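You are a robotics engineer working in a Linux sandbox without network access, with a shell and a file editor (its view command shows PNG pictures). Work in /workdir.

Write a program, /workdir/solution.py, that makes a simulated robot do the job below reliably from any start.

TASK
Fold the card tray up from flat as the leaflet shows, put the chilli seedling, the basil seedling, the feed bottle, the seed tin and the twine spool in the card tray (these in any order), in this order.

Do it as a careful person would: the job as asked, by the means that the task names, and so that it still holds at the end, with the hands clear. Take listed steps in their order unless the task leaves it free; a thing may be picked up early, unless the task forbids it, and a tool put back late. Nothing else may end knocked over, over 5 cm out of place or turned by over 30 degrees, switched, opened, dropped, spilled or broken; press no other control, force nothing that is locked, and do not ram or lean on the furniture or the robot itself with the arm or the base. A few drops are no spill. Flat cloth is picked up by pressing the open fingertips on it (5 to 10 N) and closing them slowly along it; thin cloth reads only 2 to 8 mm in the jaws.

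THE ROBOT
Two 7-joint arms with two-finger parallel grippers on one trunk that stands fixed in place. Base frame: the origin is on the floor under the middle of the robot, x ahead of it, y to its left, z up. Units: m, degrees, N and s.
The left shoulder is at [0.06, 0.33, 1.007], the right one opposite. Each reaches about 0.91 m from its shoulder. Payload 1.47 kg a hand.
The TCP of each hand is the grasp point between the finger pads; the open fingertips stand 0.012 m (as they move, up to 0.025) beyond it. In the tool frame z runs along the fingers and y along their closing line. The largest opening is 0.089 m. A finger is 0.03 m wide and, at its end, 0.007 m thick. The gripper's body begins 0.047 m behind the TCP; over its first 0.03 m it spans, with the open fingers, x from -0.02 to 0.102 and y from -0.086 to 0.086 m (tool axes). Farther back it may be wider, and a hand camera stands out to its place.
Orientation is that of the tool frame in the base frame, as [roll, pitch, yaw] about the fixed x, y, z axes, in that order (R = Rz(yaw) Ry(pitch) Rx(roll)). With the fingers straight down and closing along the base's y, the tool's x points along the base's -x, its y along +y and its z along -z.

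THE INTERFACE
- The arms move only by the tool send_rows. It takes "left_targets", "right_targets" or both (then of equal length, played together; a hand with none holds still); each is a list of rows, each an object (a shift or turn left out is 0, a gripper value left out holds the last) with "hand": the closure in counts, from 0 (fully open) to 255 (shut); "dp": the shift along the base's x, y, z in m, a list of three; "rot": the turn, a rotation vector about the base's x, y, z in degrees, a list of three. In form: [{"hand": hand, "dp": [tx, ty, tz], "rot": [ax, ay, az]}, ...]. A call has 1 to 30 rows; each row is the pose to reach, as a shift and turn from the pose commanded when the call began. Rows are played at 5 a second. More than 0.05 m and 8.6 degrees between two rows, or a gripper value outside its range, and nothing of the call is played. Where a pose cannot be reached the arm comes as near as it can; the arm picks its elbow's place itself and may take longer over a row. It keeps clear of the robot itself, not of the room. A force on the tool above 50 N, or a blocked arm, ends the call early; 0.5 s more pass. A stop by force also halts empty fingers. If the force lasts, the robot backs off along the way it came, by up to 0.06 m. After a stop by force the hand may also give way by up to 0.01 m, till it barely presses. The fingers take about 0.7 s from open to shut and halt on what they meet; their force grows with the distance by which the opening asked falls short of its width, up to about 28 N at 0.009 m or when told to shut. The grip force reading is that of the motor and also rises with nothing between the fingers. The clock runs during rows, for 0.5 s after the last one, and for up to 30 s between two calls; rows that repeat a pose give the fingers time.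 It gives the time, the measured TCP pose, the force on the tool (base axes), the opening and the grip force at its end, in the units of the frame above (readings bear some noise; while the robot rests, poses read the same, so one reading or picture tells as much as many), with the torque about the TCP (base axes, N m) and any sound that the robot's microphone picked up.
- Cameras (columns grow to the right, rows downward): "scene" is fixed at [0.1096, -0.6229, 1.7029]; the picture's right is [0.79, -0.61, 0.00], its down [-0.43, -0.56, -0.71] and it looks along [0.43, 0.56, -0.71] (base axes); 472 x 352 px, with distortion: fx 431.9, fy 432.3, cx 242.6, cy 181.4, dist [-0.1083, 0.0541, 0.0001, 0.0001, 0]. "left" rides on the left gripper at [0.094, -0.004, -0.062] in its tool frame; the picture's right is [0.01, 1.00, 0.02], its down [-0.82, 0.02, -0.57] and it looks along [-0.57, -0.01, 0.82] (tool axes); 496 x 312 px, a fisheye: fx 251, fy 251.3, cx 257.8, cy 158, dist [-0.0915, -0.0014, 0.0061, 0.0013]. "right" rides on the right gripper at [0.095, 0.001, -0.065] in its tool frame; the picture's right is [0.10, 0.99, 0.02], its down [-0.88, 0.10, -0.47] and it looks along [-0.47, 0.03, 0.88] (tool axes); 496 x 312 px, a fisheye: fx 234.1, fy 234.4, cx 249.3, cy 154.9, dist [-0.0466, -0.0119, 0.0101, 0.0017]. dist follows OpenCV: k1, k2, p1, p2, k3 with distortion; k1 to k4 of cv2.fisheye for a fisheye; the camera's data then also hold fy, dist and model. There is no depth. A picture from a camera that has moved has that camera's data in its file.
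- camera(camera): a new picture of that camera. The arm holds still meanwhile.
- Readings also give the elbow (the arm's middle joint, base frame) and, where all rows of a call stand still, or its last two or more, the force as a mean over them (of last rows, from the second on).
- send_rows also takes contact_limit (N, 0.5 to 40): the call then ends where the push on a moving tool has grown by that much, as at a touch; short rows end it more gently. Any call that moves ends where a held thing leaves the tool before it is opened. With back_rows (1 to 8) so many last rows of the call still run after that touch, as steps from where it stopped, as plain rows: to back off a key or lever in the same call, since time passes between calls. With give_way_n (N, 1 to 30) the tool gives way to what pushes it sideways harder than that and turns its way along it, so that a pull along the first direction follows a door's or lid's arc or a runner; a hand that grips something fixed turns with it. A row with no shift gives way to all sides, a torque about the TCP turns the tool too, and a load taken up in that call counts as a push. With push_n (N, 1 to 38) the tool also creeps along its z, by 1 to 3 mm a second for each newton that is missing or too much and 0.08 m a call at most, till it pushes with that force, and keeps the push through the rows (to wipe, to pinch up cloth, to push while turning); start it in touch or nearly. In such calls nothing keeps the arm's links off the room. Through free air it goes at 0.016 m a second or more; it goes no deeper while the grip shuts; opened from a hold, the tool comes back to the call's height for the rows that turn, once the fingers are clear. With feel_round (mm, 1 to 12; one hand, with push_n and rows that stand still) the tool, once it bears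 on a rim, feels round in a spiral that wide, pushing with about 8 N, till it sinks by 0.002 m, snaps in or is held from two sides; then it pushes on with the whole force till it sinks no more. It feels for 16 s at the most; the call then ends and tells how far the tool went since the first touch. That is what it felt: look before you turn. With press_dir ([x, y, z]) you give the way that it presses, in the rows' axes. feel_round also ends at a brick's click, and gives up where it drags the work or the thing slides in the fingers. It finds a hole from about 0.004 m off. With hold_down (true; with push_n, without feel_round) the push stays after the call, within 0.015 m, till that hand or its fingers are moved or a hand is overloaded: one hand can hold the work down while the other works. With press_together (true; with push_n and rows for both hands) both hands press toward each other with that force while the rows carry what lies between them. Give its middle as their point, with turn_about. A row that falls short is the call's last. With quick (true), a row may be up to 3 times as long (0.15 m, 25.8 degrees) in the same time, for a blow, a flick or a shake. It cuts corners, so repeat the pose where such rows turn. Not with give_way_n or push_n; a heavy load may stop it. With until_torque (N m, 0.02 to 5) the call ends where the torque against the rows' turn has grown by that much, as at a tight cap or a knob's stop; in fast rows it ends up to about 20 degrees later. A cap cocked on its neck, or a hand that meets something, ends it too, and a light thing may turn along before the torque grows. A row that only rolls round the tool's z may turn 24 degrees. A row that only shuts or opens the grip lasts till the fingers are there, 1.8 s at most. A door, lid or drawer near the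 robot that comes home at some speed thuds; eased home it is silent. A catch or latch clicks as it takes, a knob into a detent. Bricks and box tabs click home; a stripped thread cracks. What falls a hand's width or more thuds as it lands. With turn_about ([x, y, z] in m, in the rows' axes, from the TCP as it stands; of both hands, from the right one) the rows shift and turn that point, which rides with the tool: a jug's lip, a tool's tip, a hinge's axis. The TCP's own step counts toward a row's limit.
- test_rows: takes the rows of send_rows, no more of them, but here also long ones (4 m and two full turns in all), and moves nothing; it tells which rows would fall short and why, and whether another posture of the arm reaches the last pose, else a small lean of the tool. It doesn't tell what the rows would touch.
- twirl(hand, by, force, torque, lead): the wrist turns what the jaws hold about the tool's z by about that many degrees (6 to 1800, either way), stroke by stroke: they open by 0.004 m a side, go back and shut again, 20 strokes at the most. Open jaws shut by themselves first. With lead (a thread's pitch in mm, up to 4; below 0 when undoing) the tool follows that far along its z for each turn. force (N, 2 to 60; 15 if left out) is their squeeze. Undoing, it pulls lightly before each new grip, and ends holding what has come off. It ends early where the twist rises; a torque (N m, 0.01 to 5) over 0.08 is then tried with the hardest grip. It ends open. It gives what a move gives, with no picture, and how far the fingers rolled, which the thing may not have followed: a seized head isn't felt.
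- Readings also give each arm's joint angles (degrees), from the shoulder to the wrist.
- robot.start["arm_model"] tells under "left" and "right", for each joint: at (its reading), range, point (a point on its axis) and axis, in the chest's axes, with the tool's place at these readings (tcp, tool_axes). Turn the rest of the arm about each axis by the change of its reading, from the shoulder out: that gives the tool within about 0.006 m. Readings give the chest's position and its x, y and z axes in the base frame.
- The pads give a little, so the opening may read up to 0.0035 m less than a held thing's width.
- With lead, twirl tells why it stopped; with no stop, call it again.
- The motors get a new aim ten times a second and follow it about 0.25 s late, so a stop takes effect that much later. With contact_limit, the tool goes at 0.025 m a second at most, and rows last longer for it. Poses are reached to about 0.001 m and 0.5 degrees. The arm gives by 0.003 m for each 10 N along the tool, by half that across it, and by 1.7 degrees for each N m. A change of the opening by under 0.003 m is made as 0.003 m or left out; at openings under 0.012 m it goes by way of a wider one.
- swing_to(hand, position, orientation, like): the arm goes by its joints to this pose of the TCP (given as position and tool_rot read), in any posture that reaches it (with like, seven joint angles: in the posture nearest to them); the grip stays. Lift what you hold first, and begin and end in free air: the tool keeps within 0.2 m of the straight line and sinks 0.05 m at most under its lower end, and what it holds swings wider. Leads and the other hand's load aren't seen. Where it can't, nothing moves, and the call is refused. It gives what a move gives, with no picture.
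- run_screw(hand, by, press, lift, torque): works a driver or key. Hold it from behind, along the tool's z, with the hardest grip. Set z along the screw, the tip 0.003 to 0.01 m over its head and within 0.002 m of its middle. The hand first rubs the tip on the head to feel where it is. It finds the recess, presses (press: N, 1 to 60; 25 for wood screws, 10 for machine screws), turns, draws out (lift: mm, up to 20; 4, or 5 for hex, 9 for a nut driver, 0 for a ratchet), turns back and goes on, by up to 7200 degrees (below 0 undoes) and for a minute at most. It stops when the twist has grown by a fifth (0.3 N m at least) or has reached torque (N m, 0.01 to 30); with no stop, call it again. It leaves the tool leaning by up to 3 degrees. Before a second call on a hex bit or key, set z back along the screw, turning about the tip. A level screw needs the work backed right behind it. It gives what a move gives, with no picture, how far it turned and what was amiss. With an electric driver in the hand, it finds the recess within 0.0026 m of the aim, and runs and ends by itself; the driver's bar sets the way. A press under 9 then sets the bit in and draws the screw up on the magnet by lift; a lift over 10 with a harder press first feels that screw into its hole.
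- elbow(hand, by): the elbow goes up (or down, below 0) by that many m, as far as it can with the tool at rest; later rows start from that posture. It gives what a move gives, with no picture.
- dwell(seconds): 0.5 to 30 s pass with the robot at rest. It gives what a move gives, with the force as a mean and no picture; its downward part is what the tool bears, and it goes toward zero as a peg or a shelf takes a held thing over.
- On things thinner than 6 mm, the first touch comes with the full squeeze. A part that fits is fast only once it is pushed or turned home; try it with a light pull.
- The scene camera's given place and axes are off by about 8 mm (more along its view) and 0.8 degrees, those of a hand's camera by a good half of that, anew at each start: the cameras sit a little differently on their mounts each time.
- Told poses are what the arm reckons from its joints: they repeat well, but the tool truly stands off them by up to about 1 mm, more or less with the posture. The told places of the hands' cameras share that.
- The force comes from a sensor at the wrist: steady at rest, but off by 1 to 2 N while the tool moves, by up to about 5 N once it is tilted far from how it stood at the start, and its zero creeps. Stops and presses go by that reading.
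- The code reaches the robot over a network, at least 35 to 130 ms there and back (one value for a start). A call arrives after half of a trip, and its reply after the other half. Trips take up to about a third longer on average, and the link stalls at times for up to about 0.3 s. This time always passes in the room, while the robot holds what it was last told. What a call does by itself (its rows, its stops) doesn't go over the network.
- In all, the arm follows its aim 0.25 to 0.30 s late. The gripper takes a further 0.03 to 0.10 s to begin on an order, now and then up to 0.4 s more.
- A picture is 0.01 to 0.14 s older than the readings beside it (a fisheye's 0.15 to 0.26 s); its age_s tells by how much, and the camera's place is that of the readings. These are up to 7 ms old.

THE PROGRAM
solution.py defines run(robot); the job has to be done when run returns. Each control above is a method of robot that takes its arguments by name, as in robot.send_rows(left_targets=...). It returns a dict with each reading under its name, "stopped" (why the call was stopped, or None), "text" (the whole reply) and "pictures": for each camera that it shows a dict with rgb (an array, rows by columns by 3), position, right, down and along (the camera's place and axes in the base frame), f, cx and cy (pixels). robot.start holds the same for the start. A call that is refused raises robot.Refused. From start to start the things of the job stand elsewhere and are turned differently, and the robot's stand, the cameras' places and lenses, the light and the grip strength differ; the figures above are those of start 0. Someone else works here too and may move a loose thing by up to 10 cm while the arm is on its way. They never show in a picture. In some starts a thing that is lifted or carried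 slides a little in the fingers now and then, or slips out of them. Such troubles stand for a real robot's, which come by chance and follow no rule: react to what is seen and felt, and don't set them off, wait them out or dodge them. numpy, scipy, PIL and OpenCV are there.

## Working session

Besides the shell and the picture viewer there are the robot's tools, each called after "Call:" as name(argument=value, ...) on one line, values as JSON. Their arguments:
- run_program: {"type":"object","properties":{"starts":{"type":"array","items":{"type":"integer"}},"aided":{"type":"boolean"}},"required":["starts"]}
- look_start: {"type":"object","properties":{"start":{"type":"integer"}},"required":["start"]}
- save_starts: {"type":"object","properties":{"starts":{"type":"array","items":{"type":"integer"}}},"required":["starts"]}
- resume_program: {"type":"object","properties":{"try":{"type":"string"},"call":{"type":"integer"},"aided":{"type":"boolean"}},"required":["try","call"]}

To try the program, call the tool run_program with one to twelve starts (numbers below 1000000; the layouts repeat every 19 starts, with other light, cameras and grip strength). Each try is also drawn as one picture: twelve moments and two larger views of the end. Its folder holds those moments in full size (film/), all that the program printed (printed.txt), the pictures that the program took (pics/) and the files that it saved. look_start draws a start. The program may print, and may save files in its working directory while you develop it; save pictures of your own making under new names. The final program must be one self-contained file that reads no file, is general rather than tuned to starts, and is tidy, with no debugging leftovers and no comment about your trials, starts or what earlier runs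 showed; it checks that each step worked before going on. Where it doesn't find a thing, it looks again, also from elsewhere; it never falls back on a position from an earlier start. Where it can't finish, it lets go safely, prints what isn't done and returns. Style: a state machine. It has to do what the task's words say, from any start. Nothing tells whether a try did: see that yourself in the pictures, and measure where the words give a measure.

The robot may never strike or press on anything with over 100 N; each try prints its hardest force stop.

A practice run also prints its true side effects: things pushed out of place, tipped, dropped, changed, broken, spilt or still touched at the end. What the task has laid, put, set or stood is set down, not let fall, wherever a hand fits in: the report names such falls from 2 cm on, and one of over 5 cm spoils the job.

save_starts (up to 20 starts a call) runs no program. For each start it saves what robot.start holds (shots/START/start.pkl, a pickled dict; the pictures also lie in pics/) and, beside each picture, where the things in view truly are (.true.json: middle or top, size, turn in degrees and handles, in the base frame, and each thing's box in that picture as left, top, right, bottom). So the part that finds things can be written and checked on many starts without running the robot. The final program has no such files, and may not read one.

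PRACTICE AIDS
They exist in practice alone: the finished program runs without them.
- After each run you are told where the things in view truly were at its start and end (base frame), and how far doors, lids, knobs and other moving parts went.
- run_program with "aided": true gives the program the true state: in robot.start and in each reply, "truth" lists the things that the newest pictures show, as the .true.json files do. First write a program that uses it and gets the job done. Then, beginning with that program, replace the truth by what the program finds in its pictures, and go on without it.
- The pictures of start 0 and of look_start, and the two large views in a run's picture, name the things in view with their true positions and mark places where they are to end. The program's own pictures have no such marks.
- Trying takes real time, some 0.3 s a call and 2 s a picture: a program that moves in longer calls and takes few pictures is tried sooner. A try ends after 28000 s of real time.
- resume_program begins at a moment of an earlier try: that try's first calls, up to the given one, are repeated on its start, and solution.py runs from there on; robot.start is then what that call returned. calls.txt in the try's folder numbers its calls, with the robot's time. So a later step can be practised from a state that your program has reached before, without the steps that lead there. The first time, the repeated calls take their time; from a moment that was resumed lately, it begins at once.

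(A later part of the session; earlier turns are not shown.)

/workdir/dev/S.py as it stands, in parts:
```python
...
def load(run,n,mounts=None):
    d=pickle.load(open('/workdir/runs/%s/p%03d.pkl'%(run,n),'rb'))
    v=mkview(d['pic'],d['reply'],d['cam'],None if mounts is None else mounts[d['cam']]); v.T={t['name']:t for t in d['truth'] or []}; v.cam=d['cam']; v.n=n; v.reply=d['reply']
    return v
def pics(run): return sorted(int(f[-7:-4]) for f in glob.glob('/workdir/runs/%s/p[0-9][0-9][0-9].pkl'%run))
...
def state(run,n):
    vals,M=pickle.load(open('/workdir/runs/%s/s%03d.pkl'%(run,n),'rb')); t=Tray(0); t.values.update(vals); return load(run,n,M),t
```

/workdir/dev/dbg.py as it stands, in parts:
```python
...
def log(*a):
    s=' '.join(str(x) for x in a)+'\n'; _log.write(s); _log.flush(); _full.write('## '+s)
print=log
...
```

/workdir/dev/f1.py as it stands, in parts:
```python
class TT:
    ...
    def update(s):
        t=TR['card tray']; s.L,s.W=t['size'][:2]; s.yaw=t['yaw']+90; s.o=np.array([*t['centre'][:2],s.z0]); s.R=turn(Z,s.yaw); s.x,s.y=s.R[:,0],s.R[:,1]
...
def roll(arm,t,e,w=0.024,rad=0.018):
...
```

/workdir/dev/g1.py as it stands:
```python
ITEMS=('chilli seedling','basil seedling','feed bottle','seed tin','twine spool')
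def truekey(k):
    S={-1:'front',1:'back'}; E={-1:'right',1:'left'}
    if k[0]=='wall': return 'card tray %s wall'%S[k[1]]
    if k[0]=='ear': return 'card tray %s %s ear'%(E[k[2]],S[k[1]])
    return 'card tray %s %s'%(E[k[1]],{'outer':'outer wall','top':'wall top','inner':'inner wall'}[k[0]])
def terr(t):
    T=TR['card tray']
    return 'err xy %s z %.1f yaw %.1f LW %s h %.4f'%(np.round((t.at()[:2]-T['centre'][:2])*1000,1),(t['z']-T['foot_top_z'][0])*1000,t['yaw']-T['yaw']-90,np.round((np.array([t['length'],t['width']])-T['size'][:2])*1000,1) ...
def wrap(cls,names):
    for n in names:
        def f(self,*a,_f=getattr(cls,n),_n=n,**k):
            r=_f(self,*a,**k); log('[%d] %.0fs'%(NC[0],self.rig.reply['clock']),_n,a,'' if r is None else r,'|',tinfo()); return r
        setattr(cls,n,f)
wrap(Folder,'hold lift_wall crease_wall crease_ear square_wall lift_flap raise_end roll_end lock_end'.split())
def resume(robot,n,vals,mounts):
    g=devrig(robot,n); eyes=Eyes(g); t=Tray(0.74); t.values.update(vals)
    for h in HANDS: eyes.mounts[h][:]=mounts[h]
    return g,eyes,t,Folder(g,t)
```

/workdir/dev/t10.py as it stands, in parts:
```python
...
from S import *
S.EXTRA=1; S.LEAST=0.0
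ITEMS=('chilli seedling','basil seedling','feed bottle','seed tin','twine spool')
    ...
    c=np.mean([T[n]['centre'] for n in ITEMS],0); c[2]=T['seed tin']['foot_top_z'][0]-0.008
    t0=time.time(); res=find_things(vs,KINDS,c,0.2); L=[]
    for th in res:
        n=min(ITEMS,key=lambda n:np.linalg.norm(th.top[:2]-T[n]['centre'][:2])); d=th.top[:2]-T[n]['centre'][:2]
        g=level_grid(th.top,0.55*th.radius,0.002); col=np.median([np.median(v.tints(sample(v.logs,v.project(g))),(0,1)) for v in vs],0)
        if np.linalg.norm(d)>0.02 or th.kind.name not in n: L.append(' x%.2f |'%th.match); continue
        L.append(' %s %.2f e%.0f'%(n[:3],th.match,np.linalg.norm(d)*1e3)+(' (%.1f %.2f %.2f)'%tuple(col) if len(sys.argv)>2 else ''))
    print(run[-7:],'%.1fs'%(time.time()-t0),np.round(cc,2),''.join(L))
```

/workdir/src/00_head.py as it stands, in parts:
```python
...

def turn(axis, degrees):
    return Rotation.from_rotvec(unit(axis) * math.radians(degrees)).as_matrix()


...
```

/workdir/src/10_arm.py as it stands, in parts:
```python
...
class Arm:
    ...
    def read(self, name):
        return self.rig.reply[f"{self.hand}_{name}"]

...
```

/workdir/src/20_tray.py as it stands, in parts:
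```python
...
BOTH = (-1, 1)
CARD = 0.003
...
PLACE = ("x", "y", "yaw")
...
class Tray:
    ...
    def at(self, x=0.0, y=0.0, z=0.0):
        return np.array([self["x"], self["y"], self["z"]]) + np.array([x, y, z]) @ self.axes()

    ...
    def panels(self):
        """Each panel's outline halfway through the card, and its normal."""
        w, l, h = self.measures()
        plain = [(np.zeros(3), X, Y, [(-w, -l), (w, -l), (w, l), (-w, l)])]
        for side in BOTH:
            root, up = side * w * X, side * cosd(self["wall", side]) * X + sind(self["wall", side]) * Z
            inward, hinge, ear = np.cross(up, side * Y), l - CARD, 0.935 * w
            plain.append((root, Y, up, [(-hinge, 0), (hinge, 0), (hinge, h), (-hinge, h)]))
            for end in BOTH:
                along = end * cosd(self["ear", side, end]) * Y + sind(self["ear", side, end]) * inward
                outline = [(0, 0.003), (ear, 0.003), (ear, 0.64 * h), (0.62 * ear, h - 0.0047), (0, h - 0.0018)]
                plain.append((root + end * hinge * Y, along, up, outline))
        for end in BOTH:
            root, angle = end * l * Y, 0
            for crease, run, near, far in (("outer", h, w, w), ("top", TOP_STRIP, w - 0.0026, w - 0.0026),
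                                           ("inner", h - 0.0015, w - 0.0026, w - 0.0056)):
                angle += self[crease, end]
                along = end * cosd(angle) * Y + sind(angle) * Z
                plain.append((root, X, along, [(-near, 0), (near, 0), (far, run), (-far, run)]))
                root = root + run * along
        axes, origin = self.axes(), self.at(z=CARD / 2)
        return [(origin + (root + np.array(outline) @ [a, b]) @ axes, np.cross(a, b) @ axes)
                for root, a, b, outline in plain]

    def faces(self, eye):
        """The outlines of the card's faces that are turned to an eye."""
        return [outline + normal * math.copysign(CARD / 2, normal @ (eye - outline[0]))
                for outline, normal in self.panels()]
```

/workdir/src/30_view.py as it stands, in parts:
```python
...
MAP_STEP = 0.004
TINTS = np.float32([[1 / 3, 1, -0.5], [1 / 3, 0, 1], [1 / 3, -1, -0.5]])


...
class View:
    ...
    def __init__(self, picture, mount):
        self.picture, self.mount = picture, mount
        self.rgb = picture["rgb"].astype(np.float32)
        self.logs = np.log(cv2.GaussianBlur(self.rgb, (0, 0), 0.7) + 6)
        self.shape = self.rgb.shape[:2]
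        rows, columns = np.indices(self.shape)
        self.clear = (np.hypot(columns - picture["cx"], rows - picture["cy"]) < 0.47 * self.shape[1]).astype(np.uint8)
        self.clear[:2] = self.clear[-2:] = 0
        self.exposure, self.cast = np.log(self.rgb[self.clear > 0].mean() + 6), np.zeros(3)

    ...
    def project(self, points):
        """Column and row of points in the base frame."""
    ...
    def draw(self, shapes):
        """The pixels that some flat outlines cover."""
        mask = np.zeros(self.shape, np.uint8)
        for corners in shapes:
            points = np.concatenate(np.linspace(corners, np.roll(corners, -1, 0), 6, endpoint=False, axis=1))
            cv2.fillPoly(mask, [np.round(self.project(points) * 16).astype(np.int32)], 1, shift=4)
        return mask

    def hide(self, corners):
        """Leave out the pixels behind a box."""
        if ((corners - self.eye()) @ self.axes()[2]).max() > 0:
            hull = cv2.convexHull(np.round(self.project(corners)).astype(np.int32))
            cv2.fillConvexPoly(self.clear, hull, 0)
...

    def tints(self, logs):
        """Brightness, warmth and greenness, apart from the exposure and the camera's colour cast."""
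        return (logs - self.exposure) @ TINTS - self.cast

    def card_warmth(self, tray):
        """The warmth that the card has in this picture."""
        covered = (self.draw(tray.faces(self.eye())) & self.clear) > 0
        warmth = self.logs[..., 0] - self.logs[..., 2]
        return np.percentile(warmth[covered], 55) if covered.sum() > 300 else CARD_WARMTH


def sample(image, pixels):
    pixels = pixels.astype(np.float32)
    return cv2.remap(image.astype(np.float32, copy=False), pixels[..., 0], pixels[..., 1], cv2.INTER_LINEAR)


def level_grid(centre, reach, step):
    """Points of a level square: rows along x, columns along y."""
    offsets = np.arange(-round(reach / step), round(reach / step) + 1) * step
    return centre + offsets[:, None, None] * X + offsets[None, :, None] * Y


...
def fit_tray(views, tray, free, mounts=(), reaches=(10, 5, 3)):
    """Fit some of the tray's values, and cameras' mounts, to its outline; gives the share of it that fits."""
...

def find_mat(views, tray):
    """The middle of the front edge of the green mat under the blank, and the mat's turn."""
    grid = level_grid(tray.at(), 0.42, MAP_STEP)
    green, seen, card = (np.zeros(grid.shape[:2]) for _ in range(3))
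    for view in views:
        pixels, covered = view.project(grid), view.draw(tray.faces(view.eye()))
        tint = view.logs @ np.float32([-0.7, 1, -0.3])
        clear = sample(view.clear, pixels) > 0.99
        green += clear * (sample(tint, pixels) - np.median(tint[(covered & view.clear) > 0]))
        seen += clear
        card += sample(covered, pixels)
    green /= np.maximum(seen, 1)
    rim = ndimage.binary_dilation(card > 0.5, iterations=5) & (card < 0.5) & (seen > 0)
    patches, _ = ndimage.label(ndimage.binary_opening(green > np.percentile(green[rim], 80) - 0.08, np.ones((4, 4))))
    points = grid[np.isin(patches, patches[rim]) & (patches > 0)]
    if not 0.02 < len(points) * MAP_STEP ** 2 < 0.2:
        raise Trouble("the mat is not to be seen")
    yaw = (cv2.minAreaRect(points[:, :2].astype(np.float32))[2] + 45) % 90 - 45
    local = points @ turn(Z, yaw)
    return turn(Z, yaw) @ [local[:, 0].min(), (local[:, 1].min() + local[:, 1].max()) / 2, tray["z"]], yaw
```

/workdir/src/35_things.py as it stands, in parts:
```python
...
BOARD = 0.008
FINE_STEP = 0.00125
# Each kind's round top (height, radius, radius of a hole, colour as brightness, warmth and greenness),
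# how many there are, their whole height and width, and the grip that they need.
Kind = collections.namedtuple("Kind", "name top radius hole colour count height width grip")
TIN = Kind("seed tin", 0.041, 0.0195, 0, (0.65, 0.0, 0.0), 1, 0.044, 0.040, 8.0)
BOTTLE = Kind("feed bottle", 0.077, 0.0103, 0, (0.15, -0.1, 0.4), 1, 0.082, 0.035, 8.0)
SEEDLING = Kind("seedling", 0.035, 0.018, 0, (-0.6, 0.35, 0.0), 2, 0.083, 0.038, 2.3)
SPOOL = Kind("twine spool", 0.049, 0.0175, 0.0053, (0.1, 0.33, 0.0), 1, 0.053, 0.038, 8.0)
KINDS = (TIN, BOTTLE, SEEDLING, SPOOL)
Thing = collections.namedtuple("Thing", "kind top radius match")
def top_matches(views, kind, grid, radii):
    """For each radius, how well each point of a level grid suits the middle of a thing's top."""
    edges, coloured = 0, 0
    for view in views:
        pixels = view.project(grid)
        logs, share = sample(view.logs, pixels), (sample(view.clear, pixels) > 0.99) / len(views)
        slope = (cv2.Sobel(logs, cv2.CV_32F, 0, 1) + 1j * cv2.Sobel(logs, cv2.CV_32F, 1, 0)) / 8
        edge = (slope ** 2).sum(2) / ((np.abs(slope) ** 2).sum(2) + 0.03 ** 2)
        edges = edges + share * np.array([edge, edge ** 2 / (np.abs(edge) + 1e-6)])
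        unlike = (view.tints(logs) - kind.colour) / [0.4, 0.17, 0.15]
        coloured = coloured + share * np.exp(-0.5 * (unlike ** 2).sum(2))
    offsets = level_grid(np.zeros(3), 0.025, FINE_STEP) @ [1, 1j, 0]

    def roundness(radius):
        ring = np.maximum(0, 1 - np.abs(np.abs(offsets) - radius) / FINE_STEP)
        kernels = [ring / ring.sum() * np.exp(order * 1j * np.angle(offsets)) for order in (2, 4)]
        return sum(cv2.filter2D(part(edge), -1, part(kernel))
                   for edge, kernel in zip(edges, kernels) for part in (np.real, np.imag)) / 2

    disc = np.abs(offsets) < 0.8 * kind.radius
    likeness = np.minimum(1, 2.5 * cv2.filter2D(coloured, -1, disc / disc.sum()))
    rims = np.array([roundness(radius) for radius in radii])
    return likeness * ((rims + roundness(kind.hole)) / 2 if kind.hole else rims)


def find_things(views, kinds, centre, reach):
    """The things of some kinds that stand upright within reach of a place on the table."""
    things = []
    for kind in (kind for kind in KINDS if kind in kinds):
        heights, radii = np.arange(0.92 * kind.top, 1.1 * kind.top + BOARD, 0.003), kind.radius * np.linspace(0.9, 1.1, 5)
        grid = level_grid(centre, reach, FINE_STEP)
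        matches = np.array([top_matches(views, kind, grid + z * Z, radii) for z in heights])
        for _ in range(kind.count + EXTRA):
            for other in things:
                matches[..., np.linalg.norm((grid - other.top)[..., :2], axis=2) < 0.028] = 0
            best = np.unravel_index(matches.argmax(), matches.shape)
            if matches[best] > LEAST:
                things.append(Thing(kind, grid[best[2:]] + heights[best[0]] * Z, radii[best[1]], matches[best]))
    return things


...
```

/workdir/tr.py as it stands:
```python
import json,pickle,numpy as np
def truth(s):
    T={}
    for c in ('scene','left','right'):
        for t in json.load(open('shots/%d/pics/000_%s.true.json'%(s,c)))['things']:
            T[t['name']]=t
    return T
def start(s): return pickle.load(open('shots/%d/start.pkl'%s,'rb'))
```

```bash
cd /workdir && python3 - <<'EOF'
s=open('/workdir/src/35_things.py').read()
s=s[:s.index("def find_things")]+'''def find_things(views, centre, reach, kinds=KINDS):
    """The things that stand upright within reach of a place on the table."""
    grid, peaks = level_grid(centre, reach, FINE_STEP), []
    for kind in kinds:
        heights, radii = np.arange(0.92 * kind.top, 1.1 * kind.top + BOARD, 0.003), kind.radius * np.linspace(0.9, 1.1, 5)
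        matches = np.array([top_matches(views, kind, grid + z * Z, radii) for z in heights])
        best = matches.max((0, 1))
        for row, column in np.argwhere((best == ndimage.maximum_filter(best, 21)) & (best > LEAST)):
            z, r = np.unravel_index(matches[..., row, column].argmax(), matches.shape[:2])
            peaks.append(Thing(kind, grid[row, column] + heights[z] * Z, radii[r], best[row, column]))
    things = []
    for peak in sorted(peaks, key=lambda peak: -peak.match):
        if (sum(thing.kind is peak.kind for thing in things) < peak.kind.count + EXTRA
                and all(apart(thing.top, peak.top) > 0.028 for thing in things)):
            things.append(peak)
    return things


EXTRA = 0; LEAST = 0.3
'''
s=s.replace("(view.tints(logs) - kind.colour) / [0.4, 0.17, 0.15]","((logs - view.exposure) @ TINTS - kind.colour) / [0.35, 0.2, 0.16]").replace("(0.65, 0.0, 0.0)","(0.57, 0.0, 0.0)").replace("FINE_STEP = 0.00125\n","FINE_STEP = 0.00125\nTINTS = np.float32([[1 / 3, 1, -0.5], [1 / 3, 0, 1], [1 / 3, -1, -0.5]])\n")
open('/workdir/src/35_things.py','w').write(s)
s=open('/workdir/src/30_view.py').read()
s=s[:s.index("    def tints")]+s[s.index("    def card_warmth"):]
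s=s.replace("self.exposure, self.cast = np.log(self.rgb[self.clear > 0].mean() + 6), np.zeros(3)","self.exposure = math.log(self.rgb[self.clear > 0].mean() + 6)").replace("TINTS = np.float32([[1 / 3, 1, -0.5], [1 / 3, 0, 1], [1 / 3, -1, -0.5]])\n","")
open('/workdir/src/30_view.py','w').write(s)
s=open('/workdir/src/00_head.py').read()
s=s.replace('''def turn(axis''','''def apart(a, b):
    """The level distance between two places."""
    return math.hypot(a[0] - b[0], a[1] - b[1])


def turn(axis''')
open('/workdir/src/00_head.py','w').write(s)
s=open('/workdir/dev/t10.py').read()
s=s.replace("S.LEAST=0.0","S.LEAST=0.1").replace("find_things(vs,KINDS,c,0.2)","find_things(vs,c,0.2)").replace("v.tints(sample(v.logs,v.project(g)))","(sample(v.logs,v.project(g))-v.exposure)@TINTS").replace(",np.round(cc,2)","").replace("' x%.2f |'%th.match","' x%s%.2f'%(th.kind.name[-3:],th.match)")
s='\n'.join(l for l in s.split('\n') if 'cc' not in l)
open('/workdir/dev/t10.py','w').write(s)
EOF
python3 dev/t10.py 123 c | sed -E 's/ (bas|chi|see) ([0-9.]+ e[0-9]+) \([^)]*\)/ \1 \2/g'; python3 dev/t10.py 12;  python3 dev/t10.py 0
```

```text
_start0 3.7s  see 0.82 e0 fee 0.76 e0 (0.1 -0.09 0.38) twi 0.56 e0 (-0.0 0.28 -0.02) bas 0.50 e0 chi 0.49 e1 xing0.17 xtin0.15 xool0.13
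_start1 3.7s  see 0.86 e0 fee 0.72 e1 (0.1 -0.14 0.40) twi 0.61 e1 (0.0 0.45 0.04) chi 0.52 e1 bas 0.47 e0 xool0.14 xtin0.11
start10 3.8s  see 0.88 e1 fee 0.71 e1 (0.1 -0.08 0.40) twi 0.54 e0 (-0.0 0.35 0.05) chi 0.47 e1 bas 0.44 e1 xtin0.15 xool0.14 xing0.13
start13 3.8s  see 0.84 e0 fee 0.64 e0 (0.1 -0.10 0.55) twi 0.50 e0 (-0.1 0.53 0.15) bas 0.48 e1 chi 0.24 e1 xtin0.13 xtle0.12
_start2 3.8s  see 0.86 e0 fee 0.69 e1 (0.2 -0.19 0.34) twi 0.58 e1 (0.0 0.22 -0.03) chi 0.51 e0 bas 0.40 e2 xtin0.15 xool0.12 xing0.12
_start4 3.9s  see 0.89 e0 fee 0.71 e1 (0.2 -0.14 0.29) twi 0.50 e1 (-0.0 0.38 0.00) bas 0.41 e0 chi 0.33 e2 xool0.14 xing0.14 xtin0.13
_start5 3.7s  see 0.80 e3 fee 0.76 e2 (0.1 -0.05 0.45) twi 0.58 e2 (0.0 0.32 -0.04) chi 0.51 e1 bas 0.49 e1 xing0.19 xtin0.17 xool0.11
_start8 3.6s  see 0.80 e0 fee 0.61 e0 (0.0 -0.20 0.39) twi 0.59 e1 (-0.2 0.26 0.06) chi 0.52 e1 bas 0.41 e2 xing0.18 xtle0.16 xool0.15 xtin0.12
_start3 3.6s  see 0.94 e1 fee 0.76 e1 (0.1 -0.01 0.34) twi 0.71 e2 (-0.0 0.33 -0.07) bas 0.54 e1 chi 0.51 e1 xing0.17 xool0.17 xtin0.10
_start6 3.8s  see 0.87 e1 fee 0.67 e1 (0.0 -0.18 0.45) twi 0.55 e2 (0.0 0.43 -0.02) bas 0.51 e2 chi 0.43 e2 xing0.18 xool0.16 xtin0.12
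_start9 3.7s  see 0.85 e1 fee 0.69 e0 (0.1 -0.19 0.39) twi 0.58 e1 (-0.1 0.21 0.02) chi 0.47 e0 bas 0.43 e1 xool0.17 xing0.14 xtin0.14 xtle0.11
_start0 3.4s  fee 0.82 e1 see 0.79 e0 twi 0.68 e1 chi 0.57 e1 bas 0.44 e0 xing0.24 xtin0.23 xool0.18
_start1 3.3s  see 0.86 e0 fee 0.81 e1 twi 0.69 e1 chi 0.58 e1 bas 0.42 e0 xool0.15 xing0.15 xtin0.14
start10 3.3s  see 0.88 e1 fee 0.74 e1 twi 0.65 e0 chi 0.55 e1 bas 0.48 e1 xool0.17 xtin0.16 xing0.16
start13 3.5s  see 0.82 e1 fee 0.70 e0 twi 0.55 e1 bas 0.46 e1 chi 0.30 e1 xtin0.17 xtle0.14 xing0.13
_start2 3.4s  see 0.86 e0 fee 0.77 e2 twi 0.65 e1 chi 0.53 e1 bas 0.41 e0 xtin0.20 xool0.17 xing0.13
_start4 3.3s  see 0.90 e1 fee 0.76 e1 twi 0.63 e0 bas 0.42 e1 chi 0.38 e2 xing0.23 xool0.18 xtin0.17
_start5 3.3s  see 0.82 e2 fee 0.76 e2 twi 0.64 e2 chi 0.52 e2 bas 0.50 e1 xing0.25 xtin0.24 xool0.16
_start8 3.3s  see 0.79 e0 twi 0.66 e1 fee 0.62 e0 chi 0.54 e1 bas 0.44 e3 xtle0.20 xing0.19 xtin0.16 xool0.15
_start3 3.3s  see 0.94 e1 fee 0.85 e1 twi 0.71 e2 bas 0.58 e1 chi 0.46 e1 xing0.21 xool0.18 xtin0.13
_start6 3.3s  see 0.87 e1 fee 0.74 e1 twi 0.64 e1 chi 0.49 e2 bas 0.44 e3 xool0.20 xing0.18 xtin0.18
_start9 3.3s  see 0.84 e1 fee 0.73 e0 twi 0.62 e2 bas 0.44 e1 chi 0.43 e2 xtin0.27 xool0.18 xing0.17 xtle0.15
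_start0 3.0s  fee 0.91 e5 see 0.83 e0 xing0.54 twi 0.51 e0 bas 0.50 e1 xtin0.34 xool0.32 xing0.28 xtle0.17
_start1 3.0s  see 0.92 e0 fee 0.71 e13 twi 0.69 e4 chi 0.58 e2 bas 0.50 e4 xtin0.25 xing0.24 xool0.23 xtle0.11
start10 3.0s  see 0.90 e5 fee 0.74 e8 twi 0.59 e3 chi 0.45 e3 bas 0.43 e1 xool0.27 xing0.26 xtin0.24
start13 2.9s  see 0.86 e3 fee 0.77 e1 bas 0.55 e4 chi 0.35 e4 twi 0.30 e2 xtin0.26 xtle0.26 xool0.18 xing0.17
_start2 2.9s  see 0.92 e3 twi 0.73 e1 xtin0.62 chi 0.50 e0 bas 0.47 e13 xool0.28 xing0.27
_start4 3.0s  see 0.94 e3 xing0.60 xtin0.59 bas 0.48 e5 twi 0.47 e2 xing0.32 xool0.27 xtle0.12 xtle0.11
_start5 3.0s  see 0.88 e8 fee 0.77 e4 twi 0.74 e2 bas 0.40 e4 chi 0.38 e17 xing0.34 xool0.26 xtin0.26 xtle0.21
_start8 3.0s  see 0.73 e1 bas 0.60 e4 xing0.59 chi 0.49 e8 fee 0.43 e16 xtin0.25 xool0.22 xtle0.22 xool0.21
_start3 2.9s  see 0.94 e1 twi 0.78 e6 fee 0.75 e3 bas 0.59 e2 xing0.59 xing0.26 xool0.25 xtin0.23
_start6 2.9s  see 0.73 e5 fee 0.72 e5 twi 0.53 e2 bas 0.49 e2 chi 0.45 e12 xtin0.25 xool0.25 xing0.23
_start9 3.0s  see 0.89 e1 fee 0.67 e4 twi 0.48 e1 chi 0.45 e0 bas 0.42 e6 xtin0.37 xtle0.24 xool0.21 xing0.20
```

```bash
cd /workdir && sed -i 's/(-0.6, 0.35, 0.0)/(-0.55, 0.35, 0.1)/; s/\[0.35, 0.2, 0.16\]/[0.35, 0.22, 0.2]/; s/(0.1, 0.33, 0.0)/(0.0, 0.34, 0.0)/; s/(0.15, -0.1, 0.4)/(0.1, -0.12, 0.42)/' src/35_things.py && python3 dev/t10.py 123 && cat >> src/35_things.py <<'EOF'


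def find_again(view, thing):
    """The thing as a close view shows it, or None where it no longer stands at its place."""
    grid = level_grid(thing.top, 0.04, FINE_STEP)
    matches = top_matches([view], thing.kind, grid, thing.radius * np.linspace(0.94, 1.06, 5)).max(0)
    matches[np.linalg.norm(grid - thing.top, axis=2) > 0.008] = 0
    best = np.unravel_index(matches.argmax(), matches.shape)
    return thing._replace(top=grid[best], match=matches[best]) if matches[best] > LEAST else None


EOF
cat > dev/t11.py <<'EOF'
import S
from S import *
M=pickle.load(open('dev/M.pkl','rb'))
for run in M:
    S.LEAST=0.25
    ps=pics(run); vs=[load(run,n,M[run]) for n in ps[1:4]]; T={}
    for v in vs: T.update(v.T)
    c=np.array(T['seed tin']['centre']); c[2]=T['seed tin']['foot_top_z'][0]-0.008
    res=find_things(vs,c,0.2); L=[]; S.LEAST=-1
    for n in (ps[4::3] if len(ps)>12 else ps[4:5]+ps[6:]):
        v=load(run,n,M[run]); th=min(res,key=lambda t:apart(t.top,v.reply['right_position'])); a=find_again(v,th)
        f=[find_again(v,th._replace(top=th.top+d)).match for d in 0.018*np.array([X,-X,Y,-Y])]
        L.append('%s %.2f %s (%.2f)'%(th.kind.name[-4:],a.match,np.round((a.top-v.reply['right_position'])[:2]*1e3),max(f)))
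    print(' '.join(L))
EOF
python3 dev/t11.py
```

```text
_start0 3.8s  see 0.82 e0 fee 0.76 e0 twi 0.56 e0 bas 0.50 e0 chi 0.49 e1 xing0.17 xtin0.16 xool0.13 xtle0.11
_start1 3.8s  see 0.86 e0 fee 0.72 e1 twi 0.61 e1 chi 0.52 e1 bas 0.47 e0 xool0.14 xtin0.12
start10 3.7s  see 0.88 e1 fee 0.71 e1 twi 0.54 e0 chi 0.47 e1 bas 0.44 e1 xtin0.15 xing0.13 xool0.12
start13 3.8s  see 0.84 e0 fee 0.64 e0 twi 0.60 e0 bas 0.48 e1 chi 0.45 e1 xtle0.15 xing0.14 xool0.12 xtin0.11
_start2 3.7s  see 0.86 e0 fee 0.69 e1 twi 0.58 e1 chi 0.51 e0 bas 0.40 e2 xtin0.15 xool0.12 xing0.12
_start4 3.6s  see 0.89 e0 fee 0.71 e1 twi 0.50 e1 bas 0.41 e0 chi 0.33 e2 xing0.15 xool0.14 xtin0.11
_start5 3.6s  see 0.80 e3 fee 0.76 e2 twi 0.58 e2 chi 0.51 e1 bas 0.49 e1 xing0.19 xtin0.17 xool0.13
_start8 3.6s  see 0.80 e0 fee 0.61 e0 twi 0.59 e1 chi 0.52 e1 bas 0.41 e2 xing0.19 xtle0.18 xool0.15 xtin0.13
_start3 3.8s  see 0.94 e1 fee 0.76 e1 twi 0.71 e2 bas 0.54 e1 chi 0.51 e1 xing0.17 xool0.17 xtin0.10
_start6 3.8s  see 0.87 e1 fee 0.67 e1 twi 0.55 e2 bas 0.51 e2 chi 0.43 e2 xing0.18 xool0.17 xtin0.12
_start9 3.8s  see 0.85 e1 fee 0.69 e0 twi 0.58 e1 chi 0.47 e0 bas 0.43 e1 xool0.17 xtin0.16 xing0.14 xtle0.14
ling 0.66 [1. 1.] (0.37) ling 0.67 [ 0. -1.] (0.37) ttle 0.73 [ 2. -0.] (0.50)  tin 0.82 [-0.  0.] (0.34) pool 0.69 [-2.  0.] (0.19)
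ling 0.64 [-0. -0.] (0.29) ling 0.57 [-0. -0.] (0.33) ttle 0.74 [ 2. -1.] (0.51)  tin 0.83 [0. 1.] (0.31) pool 0.73 [-0.  0.] (0.19)
ling 0.59 [ 1. -0.] (0.32) ling 0.64 [-1.  1.] (0.24) ttle 0.79 [0. 1.] (0.53)  tin 0.86 [-2. -0.] (0.25) pool 0.58 [-0.  0.] (0.23)
ling 0.48 [ 0. -0.] (0.33) ling 0.58 [-2.  1.] (0.41) ttle 0.53 [ 2. -1.] (0.45)  tin 0.83 [1. 0.] (0.43) pool 0.75 [ 1. -0.] (0.21)
ling 0.54 [-1. -1.] (0.26) ling 0.70 [-0. -1.] (0.34) ttle 0.75 [-0.  0.] (0.47)  tin 0.83 [1. 0.] (0.30) pool 0.60 [-1. -1.] (0.16)
ling 0.58 [-2. -2.] (0.35) ling 0.58 [-2. -2.] (0.28) ttle 0.74 [ 2. -1.] (0.53)  tin 0.84 [ 1. -0.] (0.26) pool 0.62 [-2. -0.] (0.24)
ling 0.55 [-0.  1.] (0.26) ling 0.56 [ 0. -0.] (0.37) ttle 0.67 [1. 1.] (0.47)  tin 0.87 [0. 1.] (0.42) pool 0.67 [1. 1.] (0.24)
ling 0.56 [ 0. -1.] (0.23) ling 0.48 [-1. -1.] (0.31) ttle 0.71 [ 2. -1.] (0.49)  tin 0.78 [1. 1.] (0.41) pool 0.70 [ 1. -0.] (0.23)
ling 0.58 [ 0. -0.] (0.32) ling 0.57 [ 0. -2.] (0.25) ttle 0.65 [-0. -0.] (0.46)  tin 0.95 [-0.  1.] (0.22) pool 0.81 [-0. -2.] (0.25)
ling 0.62 [ 0. -1.] (0.15) ling 0.66 [0. 2.] (0.23) ttle 0.74 [-1. -1.] (0.21)  tin 0.88 [2. 1.] (0.31) pool 0.71 [0. 1.] (0.21)
ling 0.50 [-1.  0.] (0.25) ling 0.55 [ 0. -1.] (0.35) ttle 0.69 [1. 0.] (0.47)  tin 0.89 [1. 2.] (0.32) pool 0.78 [0. 0.] (0.15)
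```

```bash
cd /workdir && python3 - <<'EOF'
def sub(f,a,b):
    s=open(f).read(); assert a in s,(f,a); open(f,'w').write(s.replace(a,b))
f='src/35_things.py'; s=open(f).read()
s=s[:s.index("EXTRA = 0; LEAST")].replace(" + EXTRA","").replace("best > LEAST","best > 0.25")+'''def find_again(view, thing):
    """The thing as a close view shows it, or None where it no longer stands at its place."""
    grid = level_grid(thing.top, 0.06, FINE_STEP)
    matches = top_matches([view], thing.kind, grid, thing.radius * np.linspace(0.94, 1.06, 5)).max(0)
    matches[np.linalg.norm(grid - thing.top, axis=2) > 0.032] = 0
    best = np.unravel_index(matches.argmax(), matches.shape)
    if matches[best] > max(0.33, 0.6 * thing.match) and apart(grid[best], thing.top) < 0.008:
        return thing._replace(top=grid[best])
    return None


'''
open(f,'w').write(s)
f='src/20_tray.py'; s=open(f).read()
s=s[:s.index("    def faces")]+'''    def faces(self, eye):
        """The panels' outlines as an eye sees them: the near face, with the cut edge on top of a raised panel."""
        faces = []
        for outline, normal in self.panels():
            raised = np.minimum((outline[:, 2:] - outline[:, 2].min()) / 0.05, 1)
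            faces.append(outline + normal * math.copysign(CARD / 2, normal @ (eye - outline[0])) * (1 - 1.7 * raised ** 2))
        return faces


'''
s=s.replace('("outer", h, w, w)','("outer", h, w + 0.001, w + 0.001)')
open(f,'w').write(s)
sub('src/30_view.py','''        """The pixels that some flat outlines cover."""
        mask = np.zeros(self.shape, np.uint8)
        for corners in shapes:
            points = np.concatenate(np.linspace(corners, np.roll(corners, -1, 0), 6, endpoint=False, axis=1))
            cv2.fillPoly(mask, [np.round(self.project(points) * 16).astype(np.int32)], 1, shift=4)
        return mask
''','''        """The pixels that some flat outlines cover."""
        return np.minimum(self.paint(shapes), 1)

    def paint(self, shapes):
        """For each pixel, the number of the last outline that covers it."""
        numbers = np.zeros(self.shape, np.uint8)
        for number, corners in enumerate(shapes, 1):
            points = np.concatenate(np.linspace(corners, np.roll(corners, -1, 0), 6, endpoint=False, axis=1))
            cv2.fillPoly(numbers, [np.round(self.project(points) * 16).astype(np.int32)], number, shift=4)
        return numbers
''')
sub('src/30_view.py','def find_mat(','''def choose_shape(views, tray, shapes):
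    """Give the tray those of some sets of crease angles that suit the card's colour and edges best."""
    scores = np.zeros(len(shapes))
    for view in views:
        eye = view.eye()
        card = np.clip((view.logs[..., 0] - view.logs[..., 2] - view.card_warmth(tray)) / 0.15 + 1.5, -1, 1) * view.clear
        edges = []
        for order in ((0, 1), (1, 0)):
            slope = cv2.dilate((cv2.Sobel(view.logs, cv2.CV_32F, *order) ** 2).sum(2) / 64, np.ones((3, 3)))
            edges.append((slope / (slope + EE ** 2) - EC) * view.clear)
        for i, shape in enumerate(shapes):
            tray.values.update(shape)
            numbers = view.paint(sorted(tray.faces(eye), key=lambda face: (
                face[:, 2].max() > tray["z"] + 0.01, -np.linalg.norm(face.mean(0) - eye))))
            scores[i] += card[numbers > 0].sum() + EL * (edges[0][1:][numbers[1:] != numbers[:-1]].sum()
                                                        + edges[1][:, 1:][numbers[:, 1:] != numbers[:, :-1]].sum())
    tray.values.update(shapes[scores.argmax()])
    return scores


EE, EC, EL = 0.04, 0.45, 8


def find_mat(''')
EOF
cat > dev/t12.py <<'EOF'
import S
from S import *
exec(open('dev/g1.py').read().split('def terr')[0])
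run='030_start3'; prev=None
def endshape(e,o,b): 
    top=min(b,10+b/2,88); return {('outer',e):o,('top',e):top,('inner',e):b-top}
for n in sorted(int(f[-7:-4]) for f in glob.glob('runs/%s/s*.pkl'%run)):
    v,t=state(run,n); tv=dict(t.values); out=[]
    c=v.T.get('card tray')
    if prev:
        ch=[k for k in tv if isinstance(k,tuple) and abs(tv[k]-prev[k])>5]
        t0=time.time()
        for k in ch: t[k]=prev[k]
        for k in ch:
            if k[0] in('wall','ear'):
                A=np.arange(0,131,4) if k[0]=='wall' else np.arange(-60,161,5)
                sc=choose_shape([v],t,[{k:a} for a in A]); out.append('%s %.0f/%.0f m%.0f'%(k,t[k],tv[k],sc.max()-sc[abs(A-t[k])>18].max()))
        for e in BOTH:
            if any(k[0] in('outer','top','inner') and k[1]==e for k in ch):
                sc=choose_shape([v],t,[endshape(e,o,b) for o in range(0,101,10) for b in (0,7,14,21,30,45,60,80,100,120,140,160,180)])
                out.append('end%d %s/%s'%(e,[t[c,e] for c in('outer','top','inner')],[round(tv[c,e]) for c in('outer','top','inner')]))
        out.append('%.1fs'%(time.time()-t0))
    sh=fit_tray([v],t,PLACE)
    print(n,v.cam[0],'%.2f'%sh,c and np.round((t.at()[:2]-c['centre'][:2])*1e3,1),' '.join(out)); prev=tv
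EOF
python3 dev/t12.py
```

```text
88 l 1.00 [-0.1 -0.5] 
105 l 1.00 [-0.2 -0.9] ('wall', -1) 36/37 m335 0.1s
113 l 1.00 [-0.8 -0.5] ('wall', -1) 84/82 m1997 ('ear', -1, -1) -40/-39 m348 ('ear', -1, 1) -40/-39 m1501 0.2s
121 l 1.00 [-0.6 -0.5] 0.0s
138 l 1.00 [-0.7 -1.3] ('wall', 1) 36/38 m224 0.1s
146 l 0.98 [ 0.6 -1.4] ('wall', 1) 84/82 m1987 ('ear', 1, -1) -40/-38 m220 ('ear', 1, 1) -35/-37 m1357 0.3s
153 l 0.99 [-0.3 -0.2] ('ear', -1, 1) 95/94 m486 0.1s
160 l 1.00 [-0.8  1. ] ('ear', 1, 1) 95/94 m454 0.1s
170 r 0.99 [-0.7 -0.5] 0.0s
177 r 0.98 [-0.6 -1. ] ('wall', -1) 76/76 m1846 ('ear', -1, -1) 95/96 m721 0.2s
184 r 1.00 [-0.6 -1.7] ('ear', 1, -1) 95/94 m614 0.1s
193 r 0.99 [-0.7 -1. ] ('wall', -1) 92/92 m2343 ('wall', 1) 88/92 m1243 0.1s
210 r 0.98 [-0.9 -0.6] end-1 [0, 14, 0]/[0, 14, 2] 0.3s
217 r 0.92 [-0.7 -1.2] end-1 [40, 20.5, 0.5]/[40, 15, 4] 0.3s
226 r 0.99 [-1.1 -0.7] ('ear', -1, -1) 100/90 m271 end-1 [90, 88, 92]/[90, 76, 102] 0.4s
234 r 0.99 [-0.9 -0.5] end-1 [90, 88, 92]/[90, 87, 92] 0.3s
237 r 0.88 [-0.8 -0.2] 0.0s
247 l 1.00 [0.3 1.7] 0.0s
256 l 0.99 [0.5 0.2] 0.0s
273 l 0.98 [ 0.1 -0.6] end1 [0, 14, 0]/[0, 14, 1] 0.3s
289 l 0.99 [-0.  -0.1] end1 [0, 20.5, 0.5]/[0, 20, 2] 0.3s
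296 l 0.83 [ 0.1 -3. ] end1 [40, 20.5, 0.5]/[87, 21, 3] 0.3s
305 l 0.95 [-0.6 -6.8] end1 [40, 60.0, 40.0]/[89, 55, 34] 0.3s
313 l 0.81 [-0.4 -7. ] end1 [30, 60.0, 40.0]/[31, 55, 34] 0.3s
316 l 0.89 [-0.7 -6.9] 0.0s
322 r 0.97 [-0.5 -0.4] end1 [50, 50.0, 30.0]/[40, 55, 34] 0.3s
325 r 0.90 [-0.4 -0.6] 0.0s
```

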